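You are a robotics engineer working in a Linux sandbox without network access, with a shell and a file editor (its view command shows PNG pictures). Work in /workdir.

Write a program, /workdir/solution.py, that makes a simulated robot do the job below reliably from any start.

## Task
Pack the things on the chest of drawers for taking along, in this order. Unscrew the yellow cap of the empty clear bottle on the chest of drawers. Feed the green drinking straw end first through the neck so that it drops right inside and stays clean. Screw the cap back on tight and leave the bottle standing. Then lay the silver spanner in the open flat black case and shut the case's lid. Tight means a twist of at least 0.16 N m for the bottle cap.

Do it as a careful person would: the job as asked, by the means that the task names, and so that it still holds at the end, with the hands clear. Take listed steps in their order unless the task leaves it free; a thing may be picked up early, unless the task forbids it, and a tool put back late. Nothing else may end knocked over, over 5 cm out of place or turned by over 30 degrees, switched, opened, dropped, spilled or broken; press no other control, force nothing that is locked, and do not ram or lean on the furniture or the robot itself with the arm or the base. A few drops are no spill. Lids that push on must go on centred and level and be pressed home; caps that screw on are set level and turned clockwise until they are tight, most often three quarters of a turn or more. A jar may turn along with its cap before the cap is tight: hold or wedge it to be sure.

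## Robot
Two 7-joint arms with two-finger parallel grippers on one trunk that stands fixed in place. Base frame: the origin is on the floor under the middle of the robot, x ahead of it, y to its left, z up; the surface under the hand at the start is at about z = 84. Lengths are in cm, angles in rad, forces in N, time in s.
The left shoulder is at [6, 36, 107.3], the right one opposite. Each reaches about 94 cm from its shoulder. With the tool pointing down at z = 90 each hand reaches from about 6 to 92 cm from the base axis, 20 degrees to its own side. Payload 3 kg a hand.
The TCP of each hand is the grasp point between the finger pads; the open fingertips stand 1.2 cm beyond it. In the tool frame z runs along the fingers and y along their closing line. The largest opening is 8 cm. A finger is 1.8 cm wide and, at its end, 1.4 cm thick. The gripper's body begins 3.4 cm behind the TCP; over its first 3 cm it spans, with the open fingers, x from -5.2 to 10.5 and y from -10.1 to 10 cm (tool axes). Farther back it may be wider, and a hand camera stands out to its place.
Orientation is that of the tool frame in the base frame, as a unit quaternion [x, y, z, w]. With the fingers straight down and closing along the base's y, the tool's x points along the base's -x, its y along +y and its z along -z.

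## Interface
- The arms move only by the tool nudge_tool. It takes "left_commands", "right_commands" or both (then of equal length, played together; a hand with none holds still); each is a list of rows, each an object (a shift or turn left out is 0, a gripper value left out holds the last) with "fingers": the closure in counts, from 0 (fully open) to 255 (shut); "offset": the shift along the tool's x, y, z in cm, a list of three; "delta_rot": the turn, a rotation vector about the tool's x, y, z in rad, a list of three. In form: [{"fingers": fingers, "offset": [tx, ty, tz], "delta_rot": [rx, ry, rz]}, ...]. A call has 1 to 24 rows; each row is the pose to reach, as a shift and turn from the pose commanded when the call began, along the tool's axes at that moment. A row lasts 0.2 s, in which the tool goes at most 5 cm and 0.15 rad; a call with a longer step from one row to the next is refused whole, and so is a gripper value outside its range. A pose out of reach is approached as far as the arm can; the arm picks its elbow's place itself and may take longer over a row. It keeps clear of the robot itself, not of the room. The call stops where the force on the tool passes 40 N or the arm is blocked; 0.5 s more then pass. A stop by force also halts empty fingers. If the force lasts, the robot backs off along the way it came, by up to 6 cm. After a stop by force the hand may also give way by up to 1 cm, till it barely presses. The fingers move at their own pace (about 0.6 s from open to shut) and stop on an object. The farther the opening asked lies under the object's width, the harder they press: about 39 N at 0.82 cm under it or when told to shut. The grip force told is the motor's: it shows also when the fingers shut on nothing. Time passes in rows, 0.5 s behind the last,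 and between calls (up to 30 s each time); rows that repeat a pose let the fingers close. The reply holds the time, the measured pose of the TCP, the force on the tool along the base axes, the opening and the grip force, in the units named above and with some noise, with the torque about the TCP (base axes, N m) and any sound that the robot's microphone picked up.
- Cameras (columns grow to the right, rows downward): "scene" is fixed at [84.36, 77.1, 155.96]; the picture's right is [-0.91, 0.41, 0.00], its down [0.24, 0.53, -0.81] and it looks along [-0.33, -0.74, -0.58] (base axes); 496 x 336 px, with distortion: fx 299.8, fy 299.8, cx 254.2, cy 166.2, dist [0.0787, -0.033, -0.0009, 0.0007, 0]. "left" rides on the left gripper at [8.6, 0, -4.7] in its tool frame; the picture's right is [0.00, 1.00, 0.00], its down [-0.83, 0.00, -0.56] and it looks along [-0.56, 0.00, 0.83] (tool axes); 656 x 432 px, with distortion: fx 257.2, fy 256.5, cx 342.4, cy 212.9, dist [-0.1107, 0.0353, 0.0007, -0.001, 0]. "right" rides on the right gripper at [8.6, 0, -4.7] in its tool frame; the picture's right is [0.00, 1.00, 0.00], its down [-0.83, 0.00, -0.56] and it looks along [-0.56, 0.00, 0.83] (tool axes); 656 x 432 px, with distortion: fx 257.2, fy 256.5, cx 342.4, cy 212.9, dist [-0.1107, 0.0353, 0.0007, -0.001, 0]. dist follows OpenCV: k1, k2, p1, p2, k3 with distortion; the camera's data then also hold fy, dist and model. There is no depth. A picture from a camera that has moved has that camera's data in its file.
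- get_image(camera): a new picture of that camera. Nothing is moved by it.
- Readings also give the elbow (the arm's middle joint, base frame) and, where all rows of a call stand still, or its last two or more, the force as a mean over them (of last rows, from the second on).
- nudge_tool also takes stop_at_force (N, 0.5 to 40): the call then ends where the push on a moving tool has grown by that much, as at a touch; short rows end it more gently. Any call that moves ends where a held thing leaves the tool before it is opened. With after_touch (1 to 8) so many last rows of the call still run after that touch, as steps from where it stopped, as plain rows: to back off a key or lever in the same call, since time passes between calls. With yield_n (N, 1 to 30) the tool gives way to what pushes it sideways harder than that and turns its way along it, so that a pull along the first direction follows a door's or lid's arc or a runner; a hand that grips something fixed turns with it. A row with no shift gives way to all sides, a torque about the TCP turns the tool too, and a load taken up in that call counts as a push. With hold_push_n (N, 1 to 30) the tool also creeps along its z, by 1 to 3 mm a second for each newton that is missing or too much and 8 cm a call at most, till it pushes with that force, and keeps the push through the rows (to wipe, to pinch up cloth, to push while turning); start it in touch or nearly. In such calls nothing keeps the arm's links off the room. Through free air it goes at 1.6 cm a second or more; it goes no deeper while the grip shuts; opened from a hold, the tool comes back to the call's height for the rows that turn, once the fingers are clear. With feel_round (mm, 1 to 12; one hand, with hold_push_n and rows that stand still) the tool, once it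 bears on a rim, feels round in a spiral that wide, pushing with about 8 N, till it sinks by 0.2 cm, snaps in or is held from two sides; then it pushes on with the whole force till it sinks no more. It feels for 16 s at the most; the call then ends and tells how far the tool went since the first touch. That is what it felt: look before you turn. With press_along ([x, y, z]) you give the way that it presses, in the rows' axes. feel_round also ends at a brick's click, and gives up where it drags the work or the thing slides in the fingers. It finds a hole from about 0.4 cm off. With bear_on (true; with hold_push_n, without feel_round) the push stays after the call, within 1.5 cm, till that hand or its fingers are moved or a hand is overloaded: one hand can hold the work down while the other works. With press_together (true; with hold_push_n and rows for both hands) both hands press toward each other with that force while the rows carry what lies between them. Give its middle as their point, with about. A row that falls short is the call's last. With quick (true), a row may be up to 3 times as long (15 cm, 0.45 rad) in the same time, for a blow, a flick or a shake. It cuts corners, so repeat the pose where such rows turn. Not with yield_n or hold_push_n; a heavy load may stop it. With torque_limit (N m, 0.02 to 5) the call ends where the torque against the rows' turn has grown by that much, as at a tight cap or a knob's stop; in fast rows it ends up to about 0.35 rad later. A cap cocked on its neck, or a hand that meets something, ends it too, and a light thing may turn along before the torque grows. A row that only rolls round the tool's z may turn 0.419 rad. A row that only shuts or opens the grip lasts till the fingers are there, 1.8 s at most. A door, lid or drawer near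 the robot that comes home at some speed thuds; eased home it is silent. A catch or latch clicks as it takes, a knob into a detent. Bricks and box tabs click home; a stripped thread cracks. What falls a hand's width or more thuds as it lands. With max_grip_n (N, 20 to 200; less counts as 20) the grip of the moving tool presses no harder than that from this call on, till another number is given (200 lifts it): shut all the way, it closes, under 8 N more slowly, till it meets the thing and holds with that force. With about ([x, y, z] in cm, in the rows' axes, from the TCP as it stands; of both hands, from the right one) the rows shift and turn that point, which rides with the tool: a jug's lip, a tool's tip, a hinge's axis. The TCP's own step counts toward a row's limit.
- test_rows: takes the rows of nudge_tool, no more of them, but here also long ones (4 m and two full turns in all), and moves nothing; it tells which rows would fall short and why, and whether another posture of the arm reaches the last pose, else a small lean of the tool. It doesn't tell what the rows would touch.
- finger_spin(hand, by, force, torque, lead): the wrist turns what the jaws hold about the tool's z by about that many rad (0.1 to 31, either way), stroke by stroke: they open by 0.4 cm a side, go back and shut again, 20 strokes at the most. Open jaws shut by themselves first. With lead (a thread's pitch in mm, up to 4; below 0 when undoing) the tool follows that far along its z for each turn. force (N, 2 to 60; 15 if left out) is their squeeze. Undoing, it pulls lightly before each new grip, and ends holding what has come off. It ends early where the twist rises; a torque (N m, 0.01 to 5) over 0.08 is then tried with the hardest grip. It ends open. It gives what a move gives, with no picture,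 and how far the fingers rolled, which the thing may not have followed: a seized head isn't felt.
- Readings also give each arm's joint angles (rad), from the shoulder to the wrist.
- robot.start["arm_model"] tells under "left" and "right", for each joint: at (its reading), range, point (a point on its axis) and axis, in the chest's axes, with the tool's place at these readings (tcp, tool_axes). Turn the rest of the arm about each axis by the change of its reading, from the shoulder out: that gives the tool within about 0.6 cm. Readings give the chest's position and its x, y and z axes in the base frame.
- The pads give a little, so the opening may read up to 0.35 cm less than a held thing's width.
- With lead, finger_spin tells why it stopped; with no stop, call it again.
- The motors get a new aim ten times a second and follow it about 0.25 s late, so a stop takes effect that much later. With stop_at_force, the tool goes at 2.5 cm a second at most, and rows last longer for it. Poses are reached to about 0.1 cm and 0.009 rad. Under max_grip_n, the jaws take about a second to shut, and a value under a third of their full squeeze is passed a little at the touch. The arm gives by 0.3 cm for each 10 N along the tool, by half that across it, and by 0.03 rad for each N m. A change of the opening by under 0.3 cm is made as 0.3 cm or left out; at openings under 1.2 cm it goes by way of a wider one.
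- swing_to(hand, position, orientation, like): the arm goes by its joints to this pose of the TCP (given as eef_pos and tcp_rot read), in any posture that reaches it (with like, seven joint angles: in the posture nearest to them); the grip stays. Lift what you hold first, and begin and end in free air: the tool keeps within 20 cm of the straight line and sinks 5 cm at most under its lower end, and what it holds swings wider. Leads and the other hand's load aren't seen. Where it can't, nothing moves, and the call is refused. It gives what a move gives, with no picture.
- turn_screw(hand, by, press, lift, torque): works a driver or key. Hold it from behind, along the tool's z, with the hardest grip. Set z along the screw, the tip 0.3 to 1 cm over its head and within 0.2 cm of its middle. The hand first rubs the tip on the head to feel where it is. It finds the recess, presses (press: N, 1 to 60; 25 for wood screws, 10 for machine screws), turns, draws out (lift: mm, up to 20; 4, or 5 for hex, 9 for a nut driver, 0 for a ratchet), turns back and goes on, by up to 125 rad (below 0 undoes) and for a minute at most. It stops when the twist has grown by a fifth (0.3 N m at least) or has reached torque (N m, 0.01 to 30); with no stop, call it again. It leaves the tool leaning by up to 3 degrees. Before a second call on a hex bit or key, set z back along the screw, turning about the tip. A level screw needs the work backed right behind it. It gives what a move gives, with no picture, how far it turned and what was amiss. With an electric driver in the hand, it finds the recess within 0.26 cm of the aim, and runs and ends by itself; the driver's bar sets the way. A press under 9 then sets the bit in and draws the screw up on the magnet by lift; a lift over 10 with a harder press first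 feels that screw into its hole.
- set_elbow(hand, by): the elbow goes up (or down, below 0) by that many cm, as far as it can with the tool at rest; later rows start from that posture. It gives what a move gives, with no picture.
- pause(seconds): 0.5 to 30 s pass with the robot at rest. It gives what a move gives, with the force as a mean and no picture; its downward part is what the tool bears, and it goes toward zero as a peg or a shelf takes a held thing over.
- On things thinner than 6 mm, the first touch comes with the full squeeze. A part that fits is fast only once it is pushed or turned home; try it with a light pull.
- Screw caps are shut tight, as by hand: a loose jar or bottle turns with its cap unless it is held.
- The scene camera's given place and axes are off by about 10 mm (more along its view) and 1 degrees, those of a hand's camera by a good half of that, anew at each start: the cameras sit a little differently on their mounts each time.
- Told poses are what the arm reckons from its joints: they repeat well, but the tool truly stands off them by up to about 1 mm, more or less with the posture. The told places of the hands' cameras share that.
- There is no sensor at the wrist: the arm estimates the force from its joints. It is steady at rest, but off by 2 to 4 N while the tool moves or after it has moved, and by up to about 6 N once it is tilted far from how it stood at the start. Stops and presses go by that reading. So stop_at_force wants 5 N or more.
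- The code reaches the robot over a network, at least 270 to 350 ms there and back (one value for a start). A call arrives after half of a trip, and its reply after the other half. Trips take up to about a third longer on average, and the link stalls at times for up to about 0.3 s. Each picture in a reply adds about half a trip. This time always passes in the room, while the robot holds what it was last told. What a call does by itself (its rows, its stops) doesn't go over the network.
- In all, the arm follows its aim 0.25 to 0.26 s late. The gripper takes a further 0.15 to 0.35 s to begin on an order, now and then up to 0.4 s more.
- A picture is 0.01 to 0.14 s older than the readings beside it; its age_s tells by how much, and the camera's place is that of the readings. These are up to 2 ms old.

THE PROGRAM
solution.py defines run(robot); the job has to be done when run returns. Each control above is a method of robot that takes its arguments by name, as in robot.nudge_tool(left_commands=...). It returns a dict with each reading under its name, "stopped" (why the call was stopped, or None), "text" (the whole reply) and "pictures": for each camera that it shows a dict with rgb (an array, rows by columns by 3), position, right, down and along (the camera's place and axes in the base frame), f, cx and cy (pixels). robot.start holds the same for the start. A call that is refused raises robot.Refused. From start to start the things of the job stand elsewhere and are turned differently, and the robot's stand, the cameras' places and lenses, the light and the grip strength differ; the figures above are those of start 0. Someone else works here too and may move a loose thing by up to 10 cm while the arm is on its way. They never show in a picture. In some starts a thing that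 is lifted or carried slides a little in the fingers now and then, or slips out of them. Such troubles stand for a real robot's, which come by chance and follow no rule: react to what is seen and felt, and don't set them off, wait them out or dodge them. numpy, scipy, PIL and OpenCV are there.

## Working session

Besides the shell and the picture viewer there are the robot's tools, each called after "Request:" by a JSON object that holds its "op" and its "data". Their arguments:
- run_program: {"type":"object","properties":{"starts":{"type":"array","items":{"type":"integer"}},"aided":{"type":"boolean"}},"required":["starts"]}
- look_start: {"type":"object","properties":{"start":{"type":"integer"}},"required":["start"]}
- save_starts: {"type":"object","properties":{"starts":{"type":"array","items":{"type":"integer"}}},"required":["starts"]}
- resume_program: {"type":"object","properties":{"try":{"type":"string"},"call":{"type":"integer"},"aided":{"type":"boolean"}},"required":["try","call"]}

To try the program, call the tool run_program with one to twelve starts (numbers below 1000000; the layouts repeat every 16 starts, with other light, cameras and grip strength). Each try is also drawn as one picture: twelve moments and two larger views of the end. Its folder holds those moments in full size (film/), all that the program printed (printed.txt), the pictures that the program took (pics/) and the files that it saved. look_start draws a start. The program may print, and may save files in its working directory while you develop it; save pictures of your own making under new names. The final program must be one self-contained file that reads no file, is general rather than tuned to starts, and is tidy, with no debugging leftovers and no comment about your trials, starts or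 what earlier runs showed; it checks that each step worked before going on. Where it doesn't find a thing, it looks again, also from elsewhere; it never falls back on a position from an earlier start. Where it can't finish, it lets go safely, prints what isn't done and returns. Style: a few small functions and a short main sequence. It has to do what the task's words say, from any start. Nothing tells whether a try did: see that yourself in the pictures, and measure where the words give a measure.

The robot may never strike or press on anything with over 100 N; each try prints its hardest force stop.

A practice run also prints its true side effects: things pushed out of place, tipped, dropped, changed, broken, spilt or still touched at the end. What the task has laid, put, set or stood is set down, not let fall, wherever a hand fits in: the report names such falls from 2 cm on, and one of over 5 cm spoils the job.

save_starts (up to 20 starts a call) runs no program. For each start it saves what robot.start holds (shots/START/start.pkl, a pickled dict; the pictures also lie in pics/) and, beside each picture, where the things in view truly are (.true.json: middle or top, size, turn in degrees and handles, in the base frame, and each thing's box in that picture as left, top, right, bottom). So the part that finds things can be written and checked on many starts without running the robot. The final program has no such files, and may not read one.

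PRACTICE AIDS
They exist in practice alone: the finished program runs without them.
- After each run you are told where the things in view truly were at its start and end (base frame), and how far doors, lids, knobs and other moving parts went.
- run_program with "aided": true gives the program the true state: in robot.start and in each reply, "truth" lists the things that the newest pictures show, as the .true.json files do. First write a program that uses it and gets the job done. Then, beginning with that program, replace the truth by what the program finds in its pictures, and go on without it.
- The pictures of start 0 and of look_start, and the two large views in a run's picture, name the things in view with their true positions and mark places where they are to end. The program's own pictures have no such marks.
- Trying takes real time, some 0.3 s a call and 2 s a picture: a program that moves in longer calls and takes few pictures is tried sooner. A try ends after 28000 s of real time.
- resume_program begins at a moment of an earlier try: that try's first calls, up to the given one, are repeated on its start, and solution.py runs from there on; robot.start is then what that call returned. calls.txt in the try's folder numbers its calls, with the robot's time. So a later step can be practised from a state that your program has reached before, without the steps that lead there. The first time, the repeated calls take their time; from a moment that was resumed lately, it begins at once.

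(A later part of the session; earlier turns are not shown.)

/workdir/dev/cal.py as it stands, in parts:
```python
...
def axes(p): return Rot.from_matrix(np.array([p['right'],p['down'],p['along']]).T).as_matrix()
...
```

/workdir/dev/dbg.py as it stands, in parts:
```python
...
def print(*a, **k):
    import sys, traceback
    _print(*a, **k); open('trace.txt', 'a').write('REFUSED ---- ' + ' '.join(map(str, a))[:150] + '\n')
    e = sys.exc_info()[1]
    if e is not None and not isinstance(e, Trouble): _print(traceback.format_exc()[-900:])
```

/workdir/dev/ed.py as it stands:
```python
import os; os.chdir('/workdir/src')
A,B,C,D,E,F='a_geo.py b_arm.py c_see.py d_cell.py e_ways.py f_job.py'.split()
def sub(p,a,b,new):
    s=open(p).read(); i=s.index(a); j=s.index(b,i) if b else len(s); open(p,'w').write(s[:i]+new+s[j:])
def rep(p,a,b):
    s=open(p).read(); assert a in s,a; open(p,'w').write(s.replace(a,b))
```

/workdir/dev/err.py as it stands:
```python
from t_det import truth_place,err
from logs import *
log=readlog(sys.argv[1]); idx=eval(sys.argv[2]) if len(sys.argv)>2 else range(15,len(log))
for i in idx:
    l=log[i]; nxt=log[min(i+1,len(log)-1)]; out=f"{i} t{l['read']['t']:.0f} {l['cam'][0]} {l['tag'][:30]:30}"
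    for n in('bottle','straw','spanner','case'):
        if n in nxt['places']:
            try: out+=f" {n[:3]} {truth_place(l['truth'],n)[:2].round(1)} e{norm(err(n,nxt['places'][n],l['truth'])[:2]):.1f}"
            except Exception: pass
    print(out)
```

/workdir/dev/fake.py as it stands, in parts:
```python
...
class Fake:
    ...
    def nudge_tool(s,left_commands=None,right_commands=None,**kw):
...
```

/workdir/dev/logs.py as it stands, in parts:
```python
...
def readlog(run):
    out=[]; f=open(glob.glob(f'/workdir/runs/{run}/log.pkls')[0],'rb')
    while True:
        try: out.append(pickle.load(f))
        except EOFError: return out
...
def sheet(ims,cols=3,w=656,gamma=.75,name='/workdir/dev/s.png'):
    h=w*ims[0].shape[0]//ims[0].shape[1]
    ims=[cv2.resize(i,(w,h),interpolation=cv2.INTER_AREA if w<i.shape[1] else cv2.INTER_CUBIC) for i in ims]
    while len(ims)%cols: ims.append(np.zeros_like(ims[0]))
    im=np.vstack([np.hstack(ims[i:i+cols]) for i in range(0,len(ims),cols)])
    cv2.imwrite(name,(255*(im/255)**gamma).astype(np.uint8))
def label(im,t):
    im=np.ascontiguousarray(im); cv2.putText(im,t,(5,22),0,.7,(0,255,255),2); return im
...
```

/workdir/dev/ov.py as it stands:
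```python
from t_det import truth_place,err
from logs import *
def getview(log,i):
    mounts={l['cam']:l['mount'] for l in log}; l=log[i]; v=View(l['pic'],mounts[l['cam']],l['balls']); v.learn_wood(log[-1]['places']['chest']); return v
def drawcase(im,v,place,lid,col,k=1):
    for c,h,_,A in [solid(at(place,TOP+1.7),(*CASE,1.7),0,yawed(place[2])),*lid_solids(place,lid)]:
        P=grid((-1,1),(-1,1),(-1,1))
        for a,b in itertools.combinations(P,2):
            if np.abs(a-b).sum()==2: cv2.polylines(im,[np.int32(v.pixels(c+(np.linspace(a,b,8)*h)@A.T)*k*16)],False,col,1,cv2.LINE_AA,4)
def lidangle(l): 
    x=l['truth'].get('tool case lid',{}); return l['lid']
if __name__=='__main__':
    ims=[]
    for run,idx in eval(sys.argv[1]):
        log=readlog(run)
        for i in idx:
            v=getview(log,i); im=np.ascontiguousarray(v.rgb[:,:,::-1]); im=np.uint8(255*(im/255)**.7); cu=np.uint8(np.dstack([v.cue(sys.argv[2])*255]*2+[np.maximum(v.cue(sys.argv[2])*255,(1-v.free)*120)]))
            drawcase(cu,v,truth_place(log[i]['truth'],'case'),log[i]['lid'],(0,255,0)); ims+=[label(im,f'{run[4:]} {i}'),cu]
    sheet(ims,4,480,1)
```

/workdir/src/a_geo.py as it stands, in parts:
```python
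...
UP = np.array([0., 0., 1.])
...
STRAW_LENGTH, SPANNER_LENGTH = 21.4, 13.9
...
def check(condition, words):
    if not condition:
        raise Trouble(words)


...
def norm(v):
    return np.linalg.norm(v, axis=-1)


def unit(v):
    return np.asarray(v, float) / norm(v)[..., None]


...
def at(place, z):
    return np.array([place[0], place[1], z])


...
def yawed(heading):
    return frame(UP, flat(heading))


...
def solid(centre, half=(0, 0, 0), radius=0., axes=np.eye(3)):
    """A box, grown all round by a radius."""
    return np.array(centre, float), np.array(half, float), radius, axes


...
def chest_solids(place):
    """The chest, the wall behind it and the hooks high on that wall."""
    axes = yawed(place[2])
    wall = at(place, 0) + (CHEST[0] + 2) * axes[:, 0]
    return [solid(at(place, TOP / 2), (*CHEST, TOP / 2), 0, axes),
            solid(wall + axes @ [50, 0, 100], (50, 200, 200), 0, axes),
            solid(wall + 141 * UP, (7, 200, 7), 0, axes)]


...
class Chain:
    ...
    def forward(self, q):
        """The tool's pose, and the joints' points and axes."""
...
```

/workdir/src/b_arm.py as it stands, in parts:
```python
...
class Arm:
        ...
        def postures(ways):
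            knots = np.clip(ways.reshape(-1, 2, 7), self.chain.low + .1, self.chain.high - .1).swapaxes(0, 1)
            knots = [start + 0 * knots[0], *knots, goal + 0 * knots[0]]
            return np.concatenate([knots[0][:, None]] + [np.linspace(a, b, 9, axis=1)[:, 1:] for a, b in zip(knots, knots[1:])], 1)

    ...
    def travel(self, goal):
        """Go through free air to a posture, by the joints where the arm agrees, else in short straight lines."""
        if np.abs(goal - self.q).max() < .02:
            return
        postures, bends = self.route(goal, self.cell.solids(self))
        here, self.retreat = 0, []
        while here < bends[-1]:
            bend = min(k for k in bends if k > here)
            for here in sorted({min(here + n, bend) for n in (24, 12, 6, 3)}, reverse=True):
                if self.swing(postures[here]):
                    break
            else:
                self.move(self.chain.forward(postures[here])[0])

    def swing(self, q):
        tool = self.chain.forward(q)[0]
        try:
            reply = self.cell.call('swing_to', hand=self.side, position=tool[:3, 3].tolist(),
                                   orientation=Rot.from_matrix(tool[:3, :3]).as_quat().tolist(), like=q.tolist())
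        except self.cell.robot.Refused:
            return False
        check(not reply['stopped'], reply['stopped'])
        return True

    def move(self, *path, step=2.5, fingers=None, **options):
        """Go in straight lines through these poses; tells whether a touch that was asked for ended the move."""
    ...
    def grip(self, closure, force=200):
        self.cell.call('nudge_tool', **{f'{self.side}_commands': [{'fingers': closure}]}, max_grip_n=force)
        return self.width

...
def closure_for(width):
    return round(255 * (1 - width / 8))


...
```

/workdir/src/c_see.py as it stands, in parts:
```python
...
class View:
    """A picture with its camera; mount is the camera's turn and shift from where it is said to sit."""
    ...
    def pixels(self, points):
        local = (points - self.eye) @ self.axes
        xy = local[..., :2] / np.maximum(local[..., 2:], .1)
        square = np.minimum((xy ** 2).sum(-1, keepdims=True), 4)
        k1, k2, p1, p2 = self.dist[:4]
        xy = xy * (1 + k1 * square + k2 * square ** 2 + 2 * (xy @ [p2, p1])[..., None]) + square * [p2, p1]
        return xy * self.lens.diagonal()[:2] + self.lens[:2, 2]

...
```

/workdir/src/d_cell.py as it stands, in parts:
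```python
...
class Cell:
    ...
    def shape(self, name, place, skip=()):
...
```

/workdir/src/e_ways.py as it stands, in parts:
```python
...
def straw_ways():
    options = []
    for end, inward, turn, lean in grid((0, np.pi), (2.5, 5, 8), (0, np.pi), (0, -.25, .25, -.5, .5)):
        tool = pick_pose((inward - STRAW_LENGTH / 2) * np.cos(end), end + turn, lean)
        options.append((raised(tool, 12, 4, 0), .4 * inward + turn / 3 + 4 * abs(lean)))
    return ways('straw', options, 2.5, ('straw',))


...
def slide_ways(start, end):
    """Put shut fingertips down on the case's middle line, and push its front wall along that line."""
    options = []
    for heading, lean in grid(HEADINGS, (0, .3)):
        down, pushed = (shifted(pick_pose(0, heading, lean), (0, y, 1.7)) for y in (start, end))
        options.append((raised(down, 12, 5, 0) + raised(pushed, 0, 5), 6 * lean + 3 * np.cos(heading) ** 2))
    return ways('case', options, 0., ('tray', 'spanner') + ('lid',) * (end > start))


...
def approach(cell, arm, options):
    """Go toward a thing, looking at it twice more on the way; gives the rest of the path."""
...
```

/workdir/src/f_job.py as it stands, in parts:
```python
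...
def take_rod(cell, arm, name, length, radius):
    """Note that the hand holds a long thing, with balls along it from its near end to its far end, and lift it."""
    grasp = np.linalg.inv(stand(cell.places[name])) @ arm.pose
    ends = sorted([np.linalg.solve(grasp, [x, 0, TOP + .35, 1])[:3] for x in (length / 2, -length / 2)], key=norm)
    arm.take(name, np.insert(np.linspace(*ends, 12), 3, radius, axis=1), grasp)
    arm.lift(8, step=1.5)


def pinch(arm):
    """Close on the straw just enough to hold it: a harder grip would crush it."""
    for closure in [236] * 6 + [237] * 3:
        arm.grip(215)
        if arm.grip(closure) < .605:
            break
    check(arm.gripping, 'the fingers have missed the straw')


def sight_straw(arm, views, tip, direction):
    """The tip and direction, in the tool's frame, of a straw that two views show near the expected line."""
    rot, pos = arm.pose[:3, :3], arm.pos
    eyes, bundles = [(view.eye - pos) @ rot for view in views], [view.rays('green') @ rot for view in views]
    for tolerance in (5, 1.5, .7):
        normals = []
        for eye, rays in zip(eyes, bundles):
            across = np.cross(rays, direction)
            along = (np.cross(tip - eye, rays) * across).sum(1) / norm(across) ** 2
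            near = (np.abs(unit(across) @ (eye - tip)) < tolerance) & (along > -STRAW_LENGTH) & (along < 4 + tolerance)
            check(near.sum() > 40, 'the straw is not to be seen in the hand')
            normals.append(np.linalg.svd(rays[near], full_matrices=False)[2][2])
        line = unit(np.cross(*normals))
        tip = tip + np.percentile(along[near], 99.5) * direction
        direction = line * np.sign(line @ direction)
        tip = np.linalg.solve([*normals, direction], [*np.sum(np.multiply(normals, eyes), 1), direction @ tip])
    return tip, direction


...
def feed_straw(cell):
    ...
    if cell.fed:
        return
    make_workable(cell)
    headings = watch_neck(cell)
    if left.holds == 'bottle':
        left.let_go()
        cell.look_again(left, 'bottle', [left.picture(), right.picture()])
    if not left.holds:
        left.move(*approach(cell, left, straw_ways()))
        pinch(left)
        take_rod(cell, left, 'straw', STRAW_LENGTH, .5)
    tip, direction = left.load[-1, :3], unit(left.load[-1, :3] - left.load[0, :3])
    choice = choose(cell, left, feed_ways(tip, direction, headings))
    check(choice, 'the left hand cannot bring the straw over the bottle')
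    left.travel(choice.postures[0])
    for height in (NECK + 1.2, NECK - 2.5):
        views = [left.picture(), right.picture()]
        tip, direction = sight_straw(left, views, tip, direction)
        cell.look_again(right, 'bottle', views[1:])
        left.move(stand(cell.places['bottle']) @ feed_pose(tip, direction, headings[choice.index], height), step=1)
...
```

```bash
cd /workdir/dev && cat > t_hook.py <<'E'
from ov import *
ims=[]
for run in sys.argv[1:]:
    log=readlog(run); ch=log[-1]['places']['chest']; A=yawed(ch[2]); P=at(ch,0)+A@[22,-58,140]
    c=[]
    for i,l in enumerate(log):
        v=View(l['pic'],{l['cam']:l['mount'] for l in log}[l['cam']],None); d=(P-v.eye)@v.axes[:,2]; p=v.pixels(P)
        if d>5 and 30<p[0]<v.rgb.shape[1]-30 and 20<p[1]<v.rgb.shape[0]-20 and unit(P-v.eye)@v.axes[:,2]>.55: c.append((round(float(norm(P-v.eye))),i,l['cam'][0],p.round().tolist(),((v.eye-at(ch,0))@A).round().tolist()))
    print(run,sorted(c)[:6])
E
python t_hook.py 018_start17 018_start29 018_start23 018_start18 018_start25 018_start30 017_start7
```

```text
018_start17 [(60, 27, 'l', [203.0, 40.0], [-17.0, -13.0, 139.0]), (82, 19, 'l', [425.0, 239.0], [-19.0, -7.0, 90.0]), (82, 34, 'l', [425.0, 239.0], [-19.0, -7.0, 90.0]), (84, 18, 'l', [422.0, 223.0], [-20.0, -2.0, 92.0]), (84, 33, 'l', [422.0, 224.0], [-20.0, -3.0, 92.0]), (85, 23, 'l', [422.0, 223.0], [-20.0, -2.0, 92.0])]
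018_start29 [(54, 27, 'l', [189.0, 39.0], [-14.0, -18.0, 138.0]), (54, 35, 'l', [190.0, 40.0], [-14.0, -18.0, 138.0]), (77, 19, 'l', [433.0, 254.0], [-16.0, -13.0, 90.0]), (77, 42, 'l', [432.0, 253.0], [-16.0, -13.0, 90.0]), (79, 18, 'l', [430.0, 235.0], [-17.0, -8.0, 93.0]), (79, 23, 'l', [430.0, 236.0], [-17.0, -9.0, 93.0])]
018_start23 [(63, 18, 'l', [134.0, 385.0], [-17.0, -44.0, 92.0]), (63, 23, 'l', [136.0, 383.0], [-17.0, -44.0, 92.0]), (65, 33, 'l', [528.0, 341.0], [3.0, -18.0, 92.0]), (65, 34, 'l', [537.0, 372.0], [1.0, -22.0, 90.0]), (65, 38, 'l', [528.0, 340.0], [3.0, -18.0, 92.0])]
018_start18 [(54, 24, 'l', [531.0, 36.0], [-2.0, -10.0, 138.0]), (77, 16, 'l', [231.0, 258.0], [-6.0, -7.0, 90.0]), (77, 31, 'l', [231.0, 259.0], [-6.0, -7.0, 90.0]), (79, 15, 'l', [235.0, 239.0], [-11.0, -4.0, 93.0]), (79, 20, 'l', [235.0, 240.0], [-10.0, -4.0, 93.0]), (79, 30, 'l', [235.0, 240.0], [-11.0, -4.0, 93.0])]
018_start25 [(61, 27, 'l', [224.0, 40.0], [-14.0, -9.0, 138.0]), (83, 19, 'l', [371.0, 227.0], [-18.0, -5.0, 91.0]), (83, 34, 'l', [372.0, 228.0], [-18.0, -5.0, 91.0]), (85, 18, 'l', [371.0, 212.0], [-21.0, -1.0, 93.0]), (85, 23, 'l', [371.0, 214.0], [-20.0, -1.0, 93.0]), (85, 33, 'l', [371.0, 213.0], [-20.0, -1.0, 93.0])]
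018_start30 [(47, 27, 'l', [179.0, 34.0], [-11.0, -24.0, 138.0]), (72, 19, 'l', [426.0, 268.0], [-12.0, -19.0, 90.0]), (73, 23, 'l', [423.0, 249.0], [-13.0, -14.0, 93.0]), (73, 34, 'l', [343.0, 252.0], [-16.0, -21.0, 91.0]), (74, 18, 'l', [423.0, 248.0], [-13.0, -14.0, 93.0]), (75, 33, 'l', [344.0, 234.0], [-20.0, -17.0, 93.0])]
017_start7 []
```

```bash
cd /workdir/dev && cat > t_hook2.py <<'E'
from ov import *
ims=[]
for run,i in eval(sys.argv[1]):
    log=readlog(run); ch=log[-1]['places']['chest']; A=yawed(ch[2]); l=log[i]
    v=View(l['pic'],{l['cam']:l['mount'] for l in log}[l['cam']],None); k=4
    im=cv2.resize(np.ascontiguousarray(v.rgb[:,:,::-1]),None,fx=k,fy=k,interpolation=cv2.INTER_CUBIC)
    px=lambda P:(v.pixels(at(ch,0)+np.array(P)@A.T)+.5)*k-.5
    for u,col in ((24.2,(0,255,0)),(14.2,(0,0,255))):
        for y in (-40,-60,-80):
            for z in (135,145):
                p=px([u,y,z]).astype(int); cv2.circle(im,tuple(int(a) for a in p),3,col,-1); cv2.putText(im,f'{y},{z}',(int(p[0])+3,int(p[1])-3),0,.4,col,1)
    c=px([20,-58,140]).astype(int); x0=int(np.clip(c[0]-320,0,im.shape[1]-640)); y0=int(np.clip(c[1]-280,0,im.shape[0]-560))
    ims.append(label(im[y0:y0+560,x0:x0+640],f'{run} {i} {x0} {y0}'))
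sheet(ims,2,640,.8)
E
python t_hook2.py "[('018_start23',18),('018_start23',33),('018_start30',27),('018_start18',16)]"
```

```text
(no output)
```

View /workdir/dev/s.png

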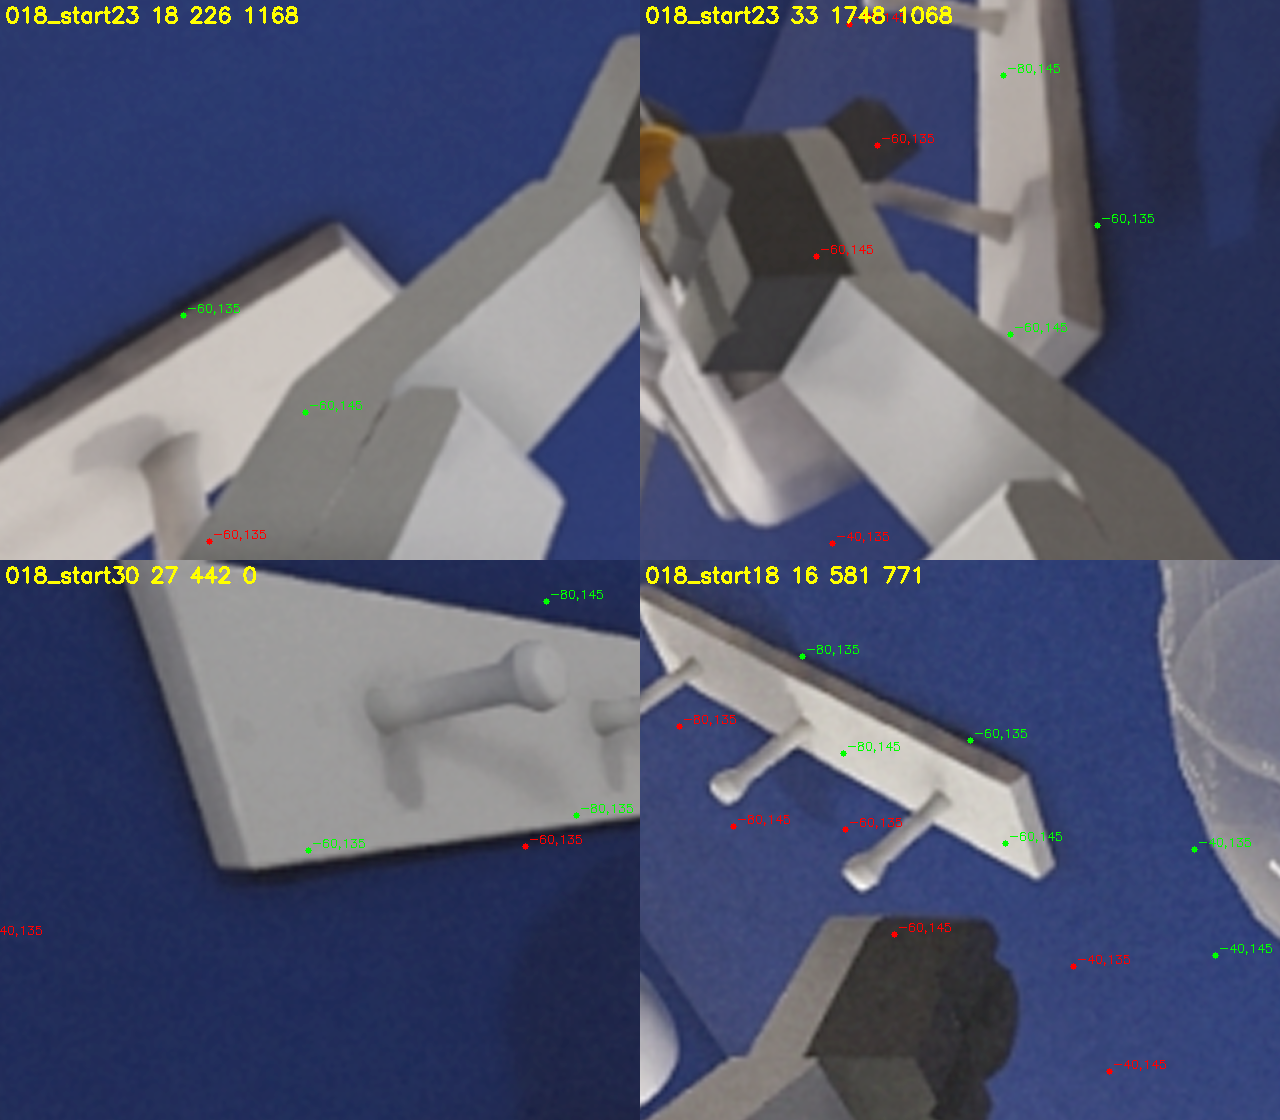

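```bash
cd /workdir/dev && python - <<'E'
from ed import *
rep(A,"solid(wall + 141 * UP, (7, 200, 7), 0, axes)]","solid(wall + axes @ [0, -100, 140], (9, 45, 3), 5, axes)]")
rep(E,"('lid',) * (end > start))","('lid',) * bool(end > start))")
rep(B,"""            for here in sorted({min(here + n, bend) for n in (24, 12, 6, 3)}, reverse=True):
                if self.swing(postures[here]):
                    break
""","""            first = here
            for here in sorted({min(here + n, bend) for n in (24, 12, 6, 3)}, reverse=True):
                if self.swing(postures[first:here + 1]):
                    break
""")
sub(B,"    def swing(self, q):","        try:",'''    def swing(self, postures):
        """Go through postures in one swing; False if the arm would take another way, or none."""
        q, tools = postures[-1], self.chain.forward(postures)[0]
        tool, points = tools[-1], tools[:, :3, 3]
        bulge = points - np.linspace(points[0], points[-1], len(points))
        if norm(bulge).max() > 15 or points[:, 2].min() < points[[0, -1], 2].min() - 3.5:
            return False
''')
E
cat > /workdir/solution.py <<'E'
def run(robot):
    def g(c, n=1):
        r = robot.nudge_tool(left_commands=[{'fingers': c}] * n)
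        return r['left_width']
    for k in range(3):
        print('rep', [g(c) for c in (0, 175, 236, 215, 236, 215, 236, 215, 236)])
    for target in (235, 236):
        print(target, [(pre, g(pre), g(target)) for pre in range(190, 224, 2)])
    print('from0', [(pre, g(255), g(pre), g(236))[0::2] + (g(236),) for pre in range(206, 220, 2)])
    print('ramp', [(g(175), robot.nudge_tool(left_commands=[{'fingers': c} for c in list(range(s, 236, d)) + [236] * 3])['left_width']) for s, d in ((200, 2), (200, 2), (200, 4), (200, 4), (216, 10), (216, 10), (180, 14), (180, 14))])
    print('again', [g(c) for c in (215, 234, 235, 236, 237, 238, 236, 234, 236, 237)])
E
```

```text
(no output)
```

Request:
{"op": "run_program", "data": {"starts": [0,32], "aided": true}}

```text
start 0: the program ran to its end; ended at 215 s after 149 calls; force stops 0; side effects: none; picture: runs/019_start0/film.png
truly, at the start (base frame, cm): empty bottle middle [65.0, 5.4, 95.2], turned 145.0 degrees; drinking straw middle [74.0, 24.5, 84.3], turned 135.0 degrees; spare bottle top [65.0, 5.4, 84.4], turned 145.0 degrees; spanner middle [58.5, 18.2, 84.3], turned 62.0 degrees; tool case top [56.5, -10.4, 84.4], turned -119.0 degrees; tool case lid middle [65.6, -15.4, 92.8], turned to 115.0 degrees (shut 0.0, open 115.0); bottle cap middle [65.0, 5.4, 106.0], turned 145.0 degrees
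truly, at the end (base frame, cm): empty bottle middle [65.0, 5.4, 95.2], turned 145.0 degrees; drinking straw middle [74.0, 24.5, 84.3], turned 135.0 degrees; spare bottle top [65.0, 5.4, 84.4], turned 145.0 degrees; spanner middle [58.5, 18.2, 84.3], turned 62.0 degrees; tool case top [56.5, -10.4, 84.4], turned -119.0 degrees; tool case lid middle [65.6, -15.4, 92.8], turned to 115.0 degrees (shut 0.0, open 115.0); bottle cap middle [65.0, 5.4, 106.0], turned 145.0 degrees
truly, parts that move: tool case lid turns from 0 (shut) to 115 (open) degrees: 115 at the start, 115 to 115 on the way, 115 at the end
rep [7.99, 2.56, 0.68, 1.3, 0.58, 1.26, 0.54, 1.26, 0.68]
rep [7.99, 2.48, 0.58, 1.3, 0.58, 1.3, 0.58, 1.26, 0.54]
rep [7.99, 2.52, 0.61, 1.22, 0.65, 1.26, 0.68, 1.3, 0.58]
235 [(190, 2.09, 0.58), (192, 1.94, 0.54), (194, 1.94, 0.65), (196, 1.84, 0.68), (198, 1.8, 0.61), (200, 1.73, 0.61), (202, 1.73, 0.61), (204, 1.62, 0.65), (206, 1.55, 0.68), (208, 1.48, 0.58), (210, 1.37, 0.54), (212, 1.33, 0.65), (214, 1.26, 0.72), (216, 1.22, 0.61), (218, 1.12, 0.65), (220, 1.12, 0.65), (222, 1.04, 0.72)]
236 [(190, 2.02, 0.65), (192, 1.94, 0.68), (194, 1.87, 0.58), (196, 1.87, 0.5), (198, 1.84, 0.65), (200, 1.73, 0.68), (202, 1.66, 0.54), (204, 1.66, 0.68), (206, 1.51, 0.58), (208, 1.48, 0.58), (210, 1.4, 0.58), (212, 1.37, 0.54), (214, 1.22, 0.68), (216, 1.19, 0.58), (218, 1.15, 0.54), (220, 1.12, 0.65), (222, 1.04, 0.54)]
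from0 [(206, 1.51, 0.61), (208, 1.51, 0.61), (210, 1.4, 0.61), (212, 1.4, 0.61), (214, 1.3, 0.61), (216, 1.19, 0.61), (218, 1.19, 0.61)]
ramp [(2.48, 0.61), (2.48, 0.61), (2.48, 0.58), (2.48, 0.58), (2.48, 0.58), (2.45, 0.65), (2.45, 0.54), (2.52, 0.65)]
again [1.26, 0.68, 0.68, 0.68, 0.68, 0.68, 0.68, 0.68, 0.68, 0.68]

start 32: the program ran to its end; ended at 229 s after 149 calls; force stops 0; side effects: none; picture: runs/019_start32/film.png
truly, at the start (base frame, cm): empty bottle middle [65.0, 5.4, 95.2], turned 145.0 degrees; drinking straw middle [74.0, 24.5, 84.3], turned 135.0 degrees; spare bottle top [65.0, 5.4, 84.4], turned 145.0 degrees; spanner middle [58.5, 18.2, 84.3], turned 62.0 degrees; tool case top [56.5, -10.4, 84.4], turned -119.0 degrees; tool case lid middle [65.6, -15.4, 92.8], turned to 115.0 degrees (shut 0.0, open 115.0); bottle cap middle [65.0, 5.4, 106.0], turned 145.0 degrees
truly, at the end (base frame, cm): empty bottle middle [65.0, 5.4, 95.2], turned 145.0 degrees; drinking straw middle [74.0, 24.5, 84.3], turned 135.0 degrees; spare bottle top [65.0, 5.4, 84.4], turned 145.0 degrees; spanner middle [58.5, 18.2, 84.3], turned 62.0 degrees; tool case top [56.5, -10.4, 84.4], turned -119.0 degrees; tool case lid middle [65.6, -15.4, 92.8], turned to 115.0 degrees (shut 0.0, open 115.0); bottle cap middle [65.0, 5.4, 106.0], turned 145.0 degrees
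truly, parts that move: tool case lid turns from 0 (shut) to 115 (open) degrees: 115 at the start, 115 to 115 on the way, 115 at the end
rep [8.0, 2.48, 0.55, 1.26, 0.53, 1.22, 0.63, 1.23, 0.68]
rep [7.96, 2.52, 0.65, 1.24, 0.68, 1.27, 0.55, 1.26, 0.51]
rep [8.0, 2.53, 0.66, 1.26, 0.53, 1.22, 0.65, 1.24, 0.7]
235 [(190, 1.99, 0.6), (192, 1.99, 0.58), (194, 1.89, 0.58), (196, 1.88, 0.55), (198, 1.76, 0.72), (200, 1.73, 0.65), (202, 1.65, 0.69), (204, 1.59, 0.58), (206, 1.57, 0.55), (208, 1.45, 0.53), (210, 1.43, 0.65), (212, 1.35, 0.7), (214, 1.3, 0.6), (216, 1.2, 0.6), (218, 1.2, 0.6), (220, 1.09, 0.58), (222, 0.99, 0.58)]
236 [(190, 2.08, 0.55), (192, 1.95, 0.51), (194, 1.91, 0.61), (196, 1.81, 0.65), (198, 1.84, 0.68), (200, 1.77, 0.55), (202, 1.65, 0.69), (204, 1.59, 0.58), (206, 1.57, 0.57), (208, 1.47, 0.53), (210, 1.43, 0.68), (212, 1.36, 0.53), (214, 1.33, 0.66), (216, 1.26, 0.53), (218, 1.12, 0.66), (220, 1.06, 0.61), (222, 1.02, 0.6)]
from0 [(206, 1.5, 0.6), (208, 1.5, 0.6), (210, 1.4, 0.6), (212, 1.4, 0.6), (214, 1.3, 0.6), (216, 1.2, 0.6), (218, 1.2, 0.6)]
ramp [(2.5, 0.58), (2.49, 0.76), (2.56, 0.53), (2.52, 0.69), (2.49, 0.58), (2.48, 0.55), (2.55, 0.63), (2.53, 0.61)]
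again [1.22, 0.61, 0.61, 0.61, 0.61, 0.61, 0.61, 0.61, 0.61, 0.61]
```

```bash
cat > /workdir/solution.py <<'E'
def run(robot):
    def g(c, n=1, **k):
        return robot.nudge_tool(left_commands=[{'fingers': c}] * n, **k)['left_width']
    def m(c=None):
        rows = [{'offset': [0, 0, z], **({'fingers': c} if c else {})} for z in (1, 2, 1, 0)]
        return robot.nudge_tool(left_commands=rows)['left_width']
    print([(g(255, max_grip_n=200), g(pre), m(), g(t, max_grip_n=200), g(215), g(236), g(215), g(236)) for pre, t in ((175, 236), (185, 237), (175, 236))])
    print([(m(255), m(175), m(175), g(236, max_grip_n=200), m()) for k in range(3)])
E
```

```text
(no output)
```

Request:
{"op": "run_program", "data": {"starts": [32,17,18,2,5]}}

```text
start 32: the program ran to its end; ended at 60 s after 39 calls; force stops 0; side effects: none; picture: runs/020_start32/film.png
truly, at the start (base frame, cm): empty bottle middle [65.0, 5.4, 95.2], turned 145.0 degrees; drinking straw middle [74.0, 24.5, 84.3], turned 135.0 degrees; spare bottle top [65.0, 5.4, 84.4], turned 145.0 degrees; spanner middle [58.5, 18.2, 84.3], turned 62.0 degrees; tool case top [56.5, -10.4, 84.4], turned -119.0 degrees; tool case lid middle [65.6, -15.4, 92.8], turned to 115.0 degrees (shut 0.0, open 115.0); bottle cap middle [65.0, 5.4, 106.0], turned 145.0 degrees
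truly, at the end (base frame, cm): empty bottle middle [65.0, 5.4, 95.2], turned 145.0 degrees; drinking straw middle [74.0, 24.5, 84.3], turned 135.0 degrees; spare bottle top [65.0, 5.4, 84.4], turned 145.0 degrees; spanner middle [58.5, 18.2, 84.3], turned 62.0 degrees; tool case top [56.5, -10.4, 84.4], turned -119.0 degrees; tool case lid middle [65.6, -15.4, 92.8], turned to 115.0 degrees (shut 0.0, open 115.0); bottle cap middle [65.0, 5.4, 106.0], turned 145.0 degrees
truly, parts that move: tool case lid turns from 0 (shut) to 115 (open) degrees: 115 at the start, 115 to 115 on the way, 115 at the end
[(0.0, 2.5, 2.5, 0.6, 1.3, 0.6, 1.3, 0.6), (0.0, 2.21, 2.21, 0.6, 1.3, 0.6, 1.3, 0.6), (0.0, 2.5, 2.5, 0.6, 1.3, 0.6, 1.3, 0.6)]
[(0.0, 2.5, 2.5, 0.6, 0.6), (0.0, 2.5, 2.5, 0.6, 0.6), (0.0, 2.5, 2.5, 0.6, 0.6)]

start 17: the program ran to its end; ended at 58 s after 39 calls; force stops 0; side effects: none; picture: runs/020_start17/film.png
truly, at the start (base frame, cm): empty bottle middle [83.2, -7.7, 95.2], turned -27.0 degrees; drinking straw middle [77.6, 21.0, 84.3], turned 135.0 degrees; spare bottle top [83.2, -7.7, 84.4], turned -27.0 degrees; spanner middle [41.7, -4.8, 84.3], turned -120.0 degrees; tool case top [58.3, -17.0, 84.4], turned -40.0 degrees; tool case lid middle [65.0, -9.1, 92.8], turned to 115.0 degrees (shut 0.0, open 115.0)
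truly, at the end (base frame, cm): empty bottle middle [83.2, -7.7, 95.2], turned -27.0 degrees; drinking straw middle [77.6, 21.0, 84.3], turned 135.0 degrees; spare bottle top [83.2, -7.7, 84.4], turned -27.0 degrees; spanner middle [41.7, -4.8, 84.3], turned -120.0 degrees; tool case top [58.3, -17.0, 84.4], turned -40.0 degrees; tool case lid middle [65.0, -9.1, 92.8], turned to 115.0 degrees (shut 0.0, open 115.0)
truly, parts that move: tool case lid turns from 0 (shut) to 115 (open) degrees: 115 at the start, 115 to 115 on the way, 115 at the end
[(0.0, 2.48, 2.48, 0.61, 1.3, 0.61, 1.3, 0.61), (0.0, 2.2, 2.2, 0.61, 1.3, 0.61, 1.3, 0.61), (0.0, 2.48, 2.48, 0.61, 1.3, 0.61, 1.3, 0.61)]
[(0.0, 2.48, 2.48, 0.61, 0.61), (0.0, 2.48, 2.48, 0.61, 0.61), (0.0, 2.48, 2.48, 0.61, 0.61)]

start 18: the program ran to its end; ended at 57 s after 39 calls; force stops 0; side effects: none; picture: runs/020_start18/film.png
truly, at the start (base frame, cm): empty bottle middle [74.8, -8.8, 95.2], turned 48.0 degrees; drinking straw middle [81.1, 17.5, 84.3], turned 135.0 degrees; spare bottle top [74.8, -8.8, 84.4], turned 48.0 degrees; spanner middle [56.7, -1.0, 84.3], turned 127.0 degrees; tool case top [62.8, -23.9, 84.4], turned 147.0 degrees; tool case lid middle [57.2, -32.6, 92.8], turned to 115.0 degrees (shut 0.0, open 115.0); bottle cap middle [74.8, -8.8, 106.0], turned 48.0 degrees
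truly, at the end (base frame, cm): empty bottle middle [74.8, -8.8, 95.2], turned 48.0 degrees; drinking straw middle [81.1, 17.5, 84.3], turned 135.0 degrees; spare bottle top [74.8, -8.8, 84.4], turned 48.0 degrees; spanner middle [56.7, -1.0, 84.3], turned 127.0 degrees; tool case top [62.8, -23.9, 84.4], turned 147.0 degrees; tool case lid middle [57.2, -32.6, 92.8], turned to 115.0 degrees (shut 0.0, open 115.0); bottle cap middle [74.8, -8.8, 106.0], turned 48.0 degrees
truly, parts that move: tool case lid turns from 0 (shut) to 115 (open) degrees: 115 at the start, 115 to 115 on the way, 115 at the end
[(0.0, 2.5, 2.5, 0.6, 1.3, 0.6, 1.3, 0.6), (0.0, 2.21, 2.21, 0.6, 1.3, 0.6, 1.3, 0.6), (0.0, 2.5, 2.5, 0.6, 1.3, 0.6, 1.3, 0.6)]
[(0.0, 2.5, 2.5, 0.6, 0.6), (0.0, 2.5, 2.5, 0.6, 0.6), (0.0, 2.5, 2.5, 0.6, 0.6)]

start 2: the program ran to its end; ended at 58 s after 39 calls; force stops 0; side effects: none; picture: runs/020_start2/film.png
truly, at the start (base frame, cm): empty bottle middle [74.8, -8.8, 95.2], turned 48.0 degrees; drinking straw middle [81.1, 17.5, 84.3], turned 135.0 degrees; spare bottle top [74.8, -8.8, 84.4], turned 48.0 degrees; spanner middle [56.7, -1.0, 84.3], turned 127.0 degrees; tool case top [62.8, -23.9, 84.4], turned 147.0 degrees; tool case lid middle [57.2, -32.6, 92.8], turned to 115.0 degrees (shut 0.0, open 115.0); bottle cap middle [74.8, -8.8, 106.0], turned 48.0 degrees
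truly, at the end (base frame, cm): empty bottle middle [74.8, -8.8, 95.2], turned 48.0 degrees; drinking straw middle [81.1, 17.5, 84.3], turned 135.0 degrees; spare bottle top [74.8, -8.8, 84.4], turned 48.0 degrees; spanner middle [56.7, -1.0, 84.3], turned 127.0 degrees; tool case top [62.8, -23.9, 84.4], turned 147.0 degrees; tool case lid middle [57.2, -32.6, 92.8], turned to 115.0 degrees (shut 0.0, open 115.0); bottle cap middle [74.8, -8.8, 106.0], turned 48.0 degrees
truly, parts that move: tool case lid turns from 0 (shut) to 115 (open) degrees: 115 at the start, 115 to 115 on the way, 115 at the end
[(0.0, 2.51, 2.51, 0.59, 1.3, 0.59, 1.3, 0.59), (0.0, 2.19, 2.19, 0.59, 1.3, 0.59, 1.3, 0.59), (0.0, 2.51, 2.51, 0.59, 1.3, 0.59, 1.3, 0.59)]
[(0.0, 2.51, 2.51, 0.59, 0.59), (0.0, 2.51, 2.51, 0.59, 0.59), (0.0, 2.51, 2.51, 0.59, 0.59)]

start 5: the program ran to its end; ended at 56 s after 39 calls; force stops 0; side effects: none; picture: runs/020_start5/film.png
truly, at the start (base frame, cm): empty bottle middle [70.6, 0.2, 95.2], turned 111.0 degrees; drinking straw middle [74.0, 24.5, 84.3], turned 135.0 degrees; spare bottle top [70.6, 0.2, 84.4], turned 111.0 degrees; spanner middle [54.9, 4.3, 84.3], turned 67.0 degrees; tool case top [60.0, -18.6, 84.4], turned 16.0 degrees; tool case lid middle [57.1, -8.7, 92.8], turned to 115.0 degrees (shut 0.0, open 115.0); bottle cap middle [70.6, 0.2, 106.0], turned 111.0 degrees
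truly, at the end (base frame, cm): empty bottle middle [70.6, 0.2, 95.2], turned 111.0 degrees; drinking straw middle [74.0, 24.5, 84.3], turned 135.0 degrees; spare bottle top [70.6, 0.2, 84.4], turned 111.0 degrees; spanner middle [54.9, 4.3, 84.3], turned 67.0 degrees; tool case top [60.0, -18.6, 84.4], turned 16.0 degrees; tool case lid middle [57.1, -8.7, 92.8], turned to 115.0 degrees (shut 0.0, open 115.0); bottle cap middle [70.6, 0.2, 106.0], turned 111.0 degrees
truly, parts that move: tool case lid turns from 0 (shut) to 115 (open) degrees: 115 at the start, 115 to 115 on the way, 115 at the end
[(0.0, 2.5, 2.5, 0.61, 1.31, 0.61, 1.31, 0.61), (0.0, 2.21, 2.21, 0.61, 1.31, 0.61, 1.31, 0.61), (0.0, 2.5, 2.5, 0.61, 1.31, 0.61, 1.31, 0.61)]
[(0.0, 2.5, 2.5, 0.61, 0.61), (0.0, 2.5, 2.5, 0.61, 0.61), (0.0, 2.5, 2.5, 0.61, 0.61)]
```

```bash
cd /workdir/dev && python - <<'E'
from ed import *
sub(F,"def pinch(","def sight_straw",'''def pick_straw(cell):
    """The straw bears no more than a slight pinch, and the jaws stop that exactly only if they have just been shut."""
    left = cell.left
    left.grip(255)
    left.move(*approach(cell, left, straw_ways()))
    left.grip(closure_for(.6))
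    check(left.gripping, 'the fingers have missed the straw')
    take_rod(cell, left, 'straw', STRAW_LENGTH, .5)


''')
rep(F,"""        left.move(*approach(cell, left, straw_ways()))
        pinch(left)
        take_rod(cell, left, 'straw', STRAW_LENGTH, .5)
    tip""","""        pick_straw(cell)
    tip""")
E
for r in 19 27 31 29; do echo == $r; grep -B1 -- "----" ../runs/018_start$r/trace.txt | grep -v "^--" | head -7 | cut -c1-170; done; python err.py 018_start19 "range(14,24)"; python err.py 018_start27 "range(33,56)" | cut -c1-150
```

```text
== 19
50 t94.9 picture<picture<look<search<look_again<carry_bottle<make_wor R {'camera': 'right'} [52.39, 3.32, 108.02] F[-0.8, -0.6, 0.0] w7.99 g0.0  pic20
REFUSED ---- unscrew_cap: the bottle has moved
154 t332.7 swing<travel<look<search<look_again<approach<lay_spanner<att R  [65.85, -9.34, 104.07] F[-2.4, -0.2, 1.4] w0.0 g26.2 {'stopped': 'stopped (right hand): the hel
REFUSED ---- lay_spanner: stopped (right hand): the held thing left the tool; the commanded pose is now the measured one
167 t352.8 picture<picture<look<search<recover<attempt R {'camera': 'right'} [39.82, -7.6, 107.95] F[0.0, 0.8, 0.1] w1.82 g0.0  pic54
REFUSED ---- lay_spanner: no hand can get at the spanner
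REFUSED ---- lay_spanner: no hand can get at the spanner
== 27
122 t271.6 picture<picture<look<search<look_again<screw_cap_on<attempt R {'camera': 'right'} [53.64, 1.18, 108.09] F[-0.9, 2.3, 0.4] w8.0 g0.1  pic41
REFUSED ---- screw_cap_on: the bottle has moved
149 t314.5 picture<picture<look<search<look_again<approach<pick_spanner R {'camera': 'right'} [41.31, -9.67, 108.05] F[-1.0, 1.8, 1.4] w3.34 g0.1  pic49
REFUSED ---- lay_spanner: the spanner has moved
205 t420.1 move<withdraw<latch_lid<attempt R  [76.6, -12.97, 102.17] F[-0.7, 0.8, -0.3] w0.0 g20.7 
REFUSED ---- Done.
== 31
144 t336.6 picture<picture<look<search<look_again<approach<pick_spanner R {'camera': 'right'} [39.71, 0.71, 108.04] F[-2.3, -0.7, -0.6] w3.33 g0.1  pic46
REFUSED ---- lay_spanner: the spanner has moved
198 t437.5 move<withdraw<latch_lid<attempt R  [52.87, -17.61, 102.28] F[0.1, -0.5, -0.6] w0.0 g25.0 
REFUSED ---- Done.
== 29
49 t102.4 swing<travel<park<hold_bottle<unscrew_cap<attempt R  [44.06, -49.0, 132.2] F[-0.8, 0.7, -0.7] w7.97 g0.0 {'stopped': 'stopped (right hand): the force on the too
REFUSED ---- unscrew_cap: stopped (right hand): the force on the tool passed its limit at 104 N (the readings are from after the stop); the commanded pose is now t
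110 t238.9 picture<picture<feed_straw<attempt R {'camera': 'right'} [64.6, -15.33, 125.57] F[-1.6, -1.1, 0.8] w3.02 g41.3  pic33
REFUSED ---- feed_straw: the straw is not to be seen in the hand
226 t494.2 move<withdraw<latch_lid<attempt R  [65.58, -21.44, 102.13] F[-1.3, -2.1, -0.5] w0.0 g29.7 {'stops so far': '1, the hardest at 104 N'}
REFUSED ---- Done.
14 t51 l look<survey<attempt            bot [58.3 11.4] e0.1 str [77.6 21. ] e0.0 spa [44.3 -4.1] e0.3 cas [67.8 -9.7] e0.1
15 t71 r look_again<approach<carry_bott bot [58.3 11.4] e0.0 str [77.6 21. ] e0.0 spa [44.3 -4.1] e0.3 cas [67.8 -9.7] e0.1
16 t73 r look_again<approach<carry_bott bot [58.3 11.4] e4.6 str [77.6 21. ] e0.0 spa [44.3 -4.1] e0.3 cas [67.8 -9.7] e0.1
17 t86 r look_again<carry_bottle<make_w bot [56.8  5. ] e2.1 str [77.6 21. ] e0.0 spa [44.3 -4.1] e0.3 cas [67.8 -9.7] e0.1
18 t89 r look<search<look_again<carry_b bot [56.8  5. ] e2.1 str [77.6 21. ] e0.0 spa [44.3 -4.1] e0.3 cas [67.8 -9.7] e0.1
19 t92 r look<search<look_again<carry_b bot [56.8  5. ] e2.1 str [77.6 21. ] e0.0 spa [44.3 -4.1] e0.3 cas [67.8 -9.7] e0.1
20 t95 r look<search<look_again<carry_b bot [56.8  5. ] e0.1 str [77.6 21. ] e0.0 spa [44.3 -4.1] e0.3 cas [67.8 -9.7] e0.1
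21 t104 l look_again<approach<hold_bottl bot [56.8  5. ] e0.4 str [77.6 21. ] e0.0 spa [44.3 -4.1] e0.3 cas [67.8 -9.7] e0.1
22 t106 l look_again<approach<hold_bottl bot [56.8  5. ] e0.6 str [77.6 21. ] e0.0 spa [44.3 -4.1] e0.3 cas [67.8 -9.7] e0.1
23 t115 r look_again<approach<unscrew_ca bot [56.9  5. ] e0.1 str [77.6 21. ] e0.0 spa [44.3 -4.1] e0.3 cas [67.8 -9.7] e0.1
33 t203 l look_again<approach<hold_bottl bot [58.3  4.7] e0.0 spa [46.  -6.4] e0.1 cas [ 71.9 -13.6] e0.1
34 t205 l look_again<approach<hold_bottl bot [58.3  4.7] e0.0 spa [46.  -6.4] e0.1 cas [ 71.9 -13.6] e0.1
35 t212 r look_again<approach<screw_cap_ bot [58.3  4.8] e0.0 spa [46.  -6.4] e0.1 cas [ 71.9 -13.6] e0.1
36 t214 r look_again<approach<screw_cap_ bot [58.3  4.8] e0.0 spa [46.  -6.4] e0.1 cas [ 71.9 -13.6] e0.1
37 t262 r screw_cap_on<attempt           bot [60.  5.] e1.8 spa [46.  -6.4] e0.1 cas [ 71.9 -13.6] e0.1
38 t262 l screw_cap_on<attempt           bot [60.   5.1] e1.8 spa [46.  -6.4] e0.1 cas [ 71.9 -13.6] e0.1
39 t265 r look<search<look_again<screw_c bot [60.5  5.3] e2.3 spa [46.  -6.4] e0.1 cas [ 71.9 -13.6] e0.1
40 t269 r look<search<look_again<screw_c bot [60.5  5.3] e2.3 spa [46.  -6.4] e0.1 cas [ 71.9 -13.6] e0.1
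41 t272 r look<search<look_again<screw_c bot [60.5  5.3] e0.1 spa [46.  -6.4] e0.1 cas [ 71.9 -13.6] e0.1
42 t282 r look_again<approach<carry_bott bot [60.5  5.3] e0.1 spa [46.  -6.4] e0.1 cas [ 71.9 -13.6] e0.1
43 t284 r look_again<approach<carry_bott bot [60.5  5.3] e5.1 spa [46.  -6.4] e0.1 cas [ 71.9 -13.6] e0.1
44 t295 r look_again<carry_bottle<put_bo bot [63.5  9.7] e0.1 spa [46.  -6.4] e0.1 cas [ 71.9 -13.6] e0.1
45 t302 r look_again<approach<pick_spann bot [63.5  9.7] e0.1 spa [46.  -6.4] e0.2 cas [ 71.9 -13.6] e0.1
46 t304 r look_again<approach<pick_spann bot [63.5  9.7] e0.1 spa [ 51.1 -12.8] e8.3 cas [ 71.9 -13.6] e0.1
47 t309 r look<search<look_again<approac bot [63.5  9.7] e0.1 spa [ 51.1 -12.8] e8.3 cas [ 71.9 -13.6] e0.1
48 t312 r look<search<look_again<approac bot [63.5  9.7] e0.1 spa [ 51.1 -12.8] e8.3 cas [ 71.9 -13.6] e0.1
49 t314 r look<search<look_again<approac bot [63.5  9.7] e0.1 spa [ 51.1 -12.8] e0.0 cas [ 71.9 -13.6] e0.1
50 t319 r look_again<approach<pick_spann bot [63.5  9.7] e0.1 spa [ 51.1 -12.8] e0.2 cas [ 71.9 -13.6] e0.1
51 t322 r look_again<approach<pick_spann bot [63.5  9.7] e0.1 spa [ 51.1 -12.8] e0.3 cas [ 72.4 -13.4] e0.6
52 t337 r look_again<approach<lay_spanne bot [63.5  9.7] e0.1 spa [ 75.4 -15.2] e24.5 cas [ 72.6 -13.2] e0.8
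53 t340 r look_again<approach<lay_spanne bot [63.5  9.7] e0.1 spa [ 73.3 -15. ] e22.4 cas [ 72.6 -13.2] e0.8
54 t348 r look<search<look_again<approac bot [63.5  9.7] e0.1 spa [59.9 -7.5] e10.5 cas [ 72.6 -13.2] e0.8
55 t351 r look<search<look_again<approac bot [63.5  9.7] e0.1 spa [ 68.  -12.4] e17.0 cas [ 72.6 -13.2] e0.8
```

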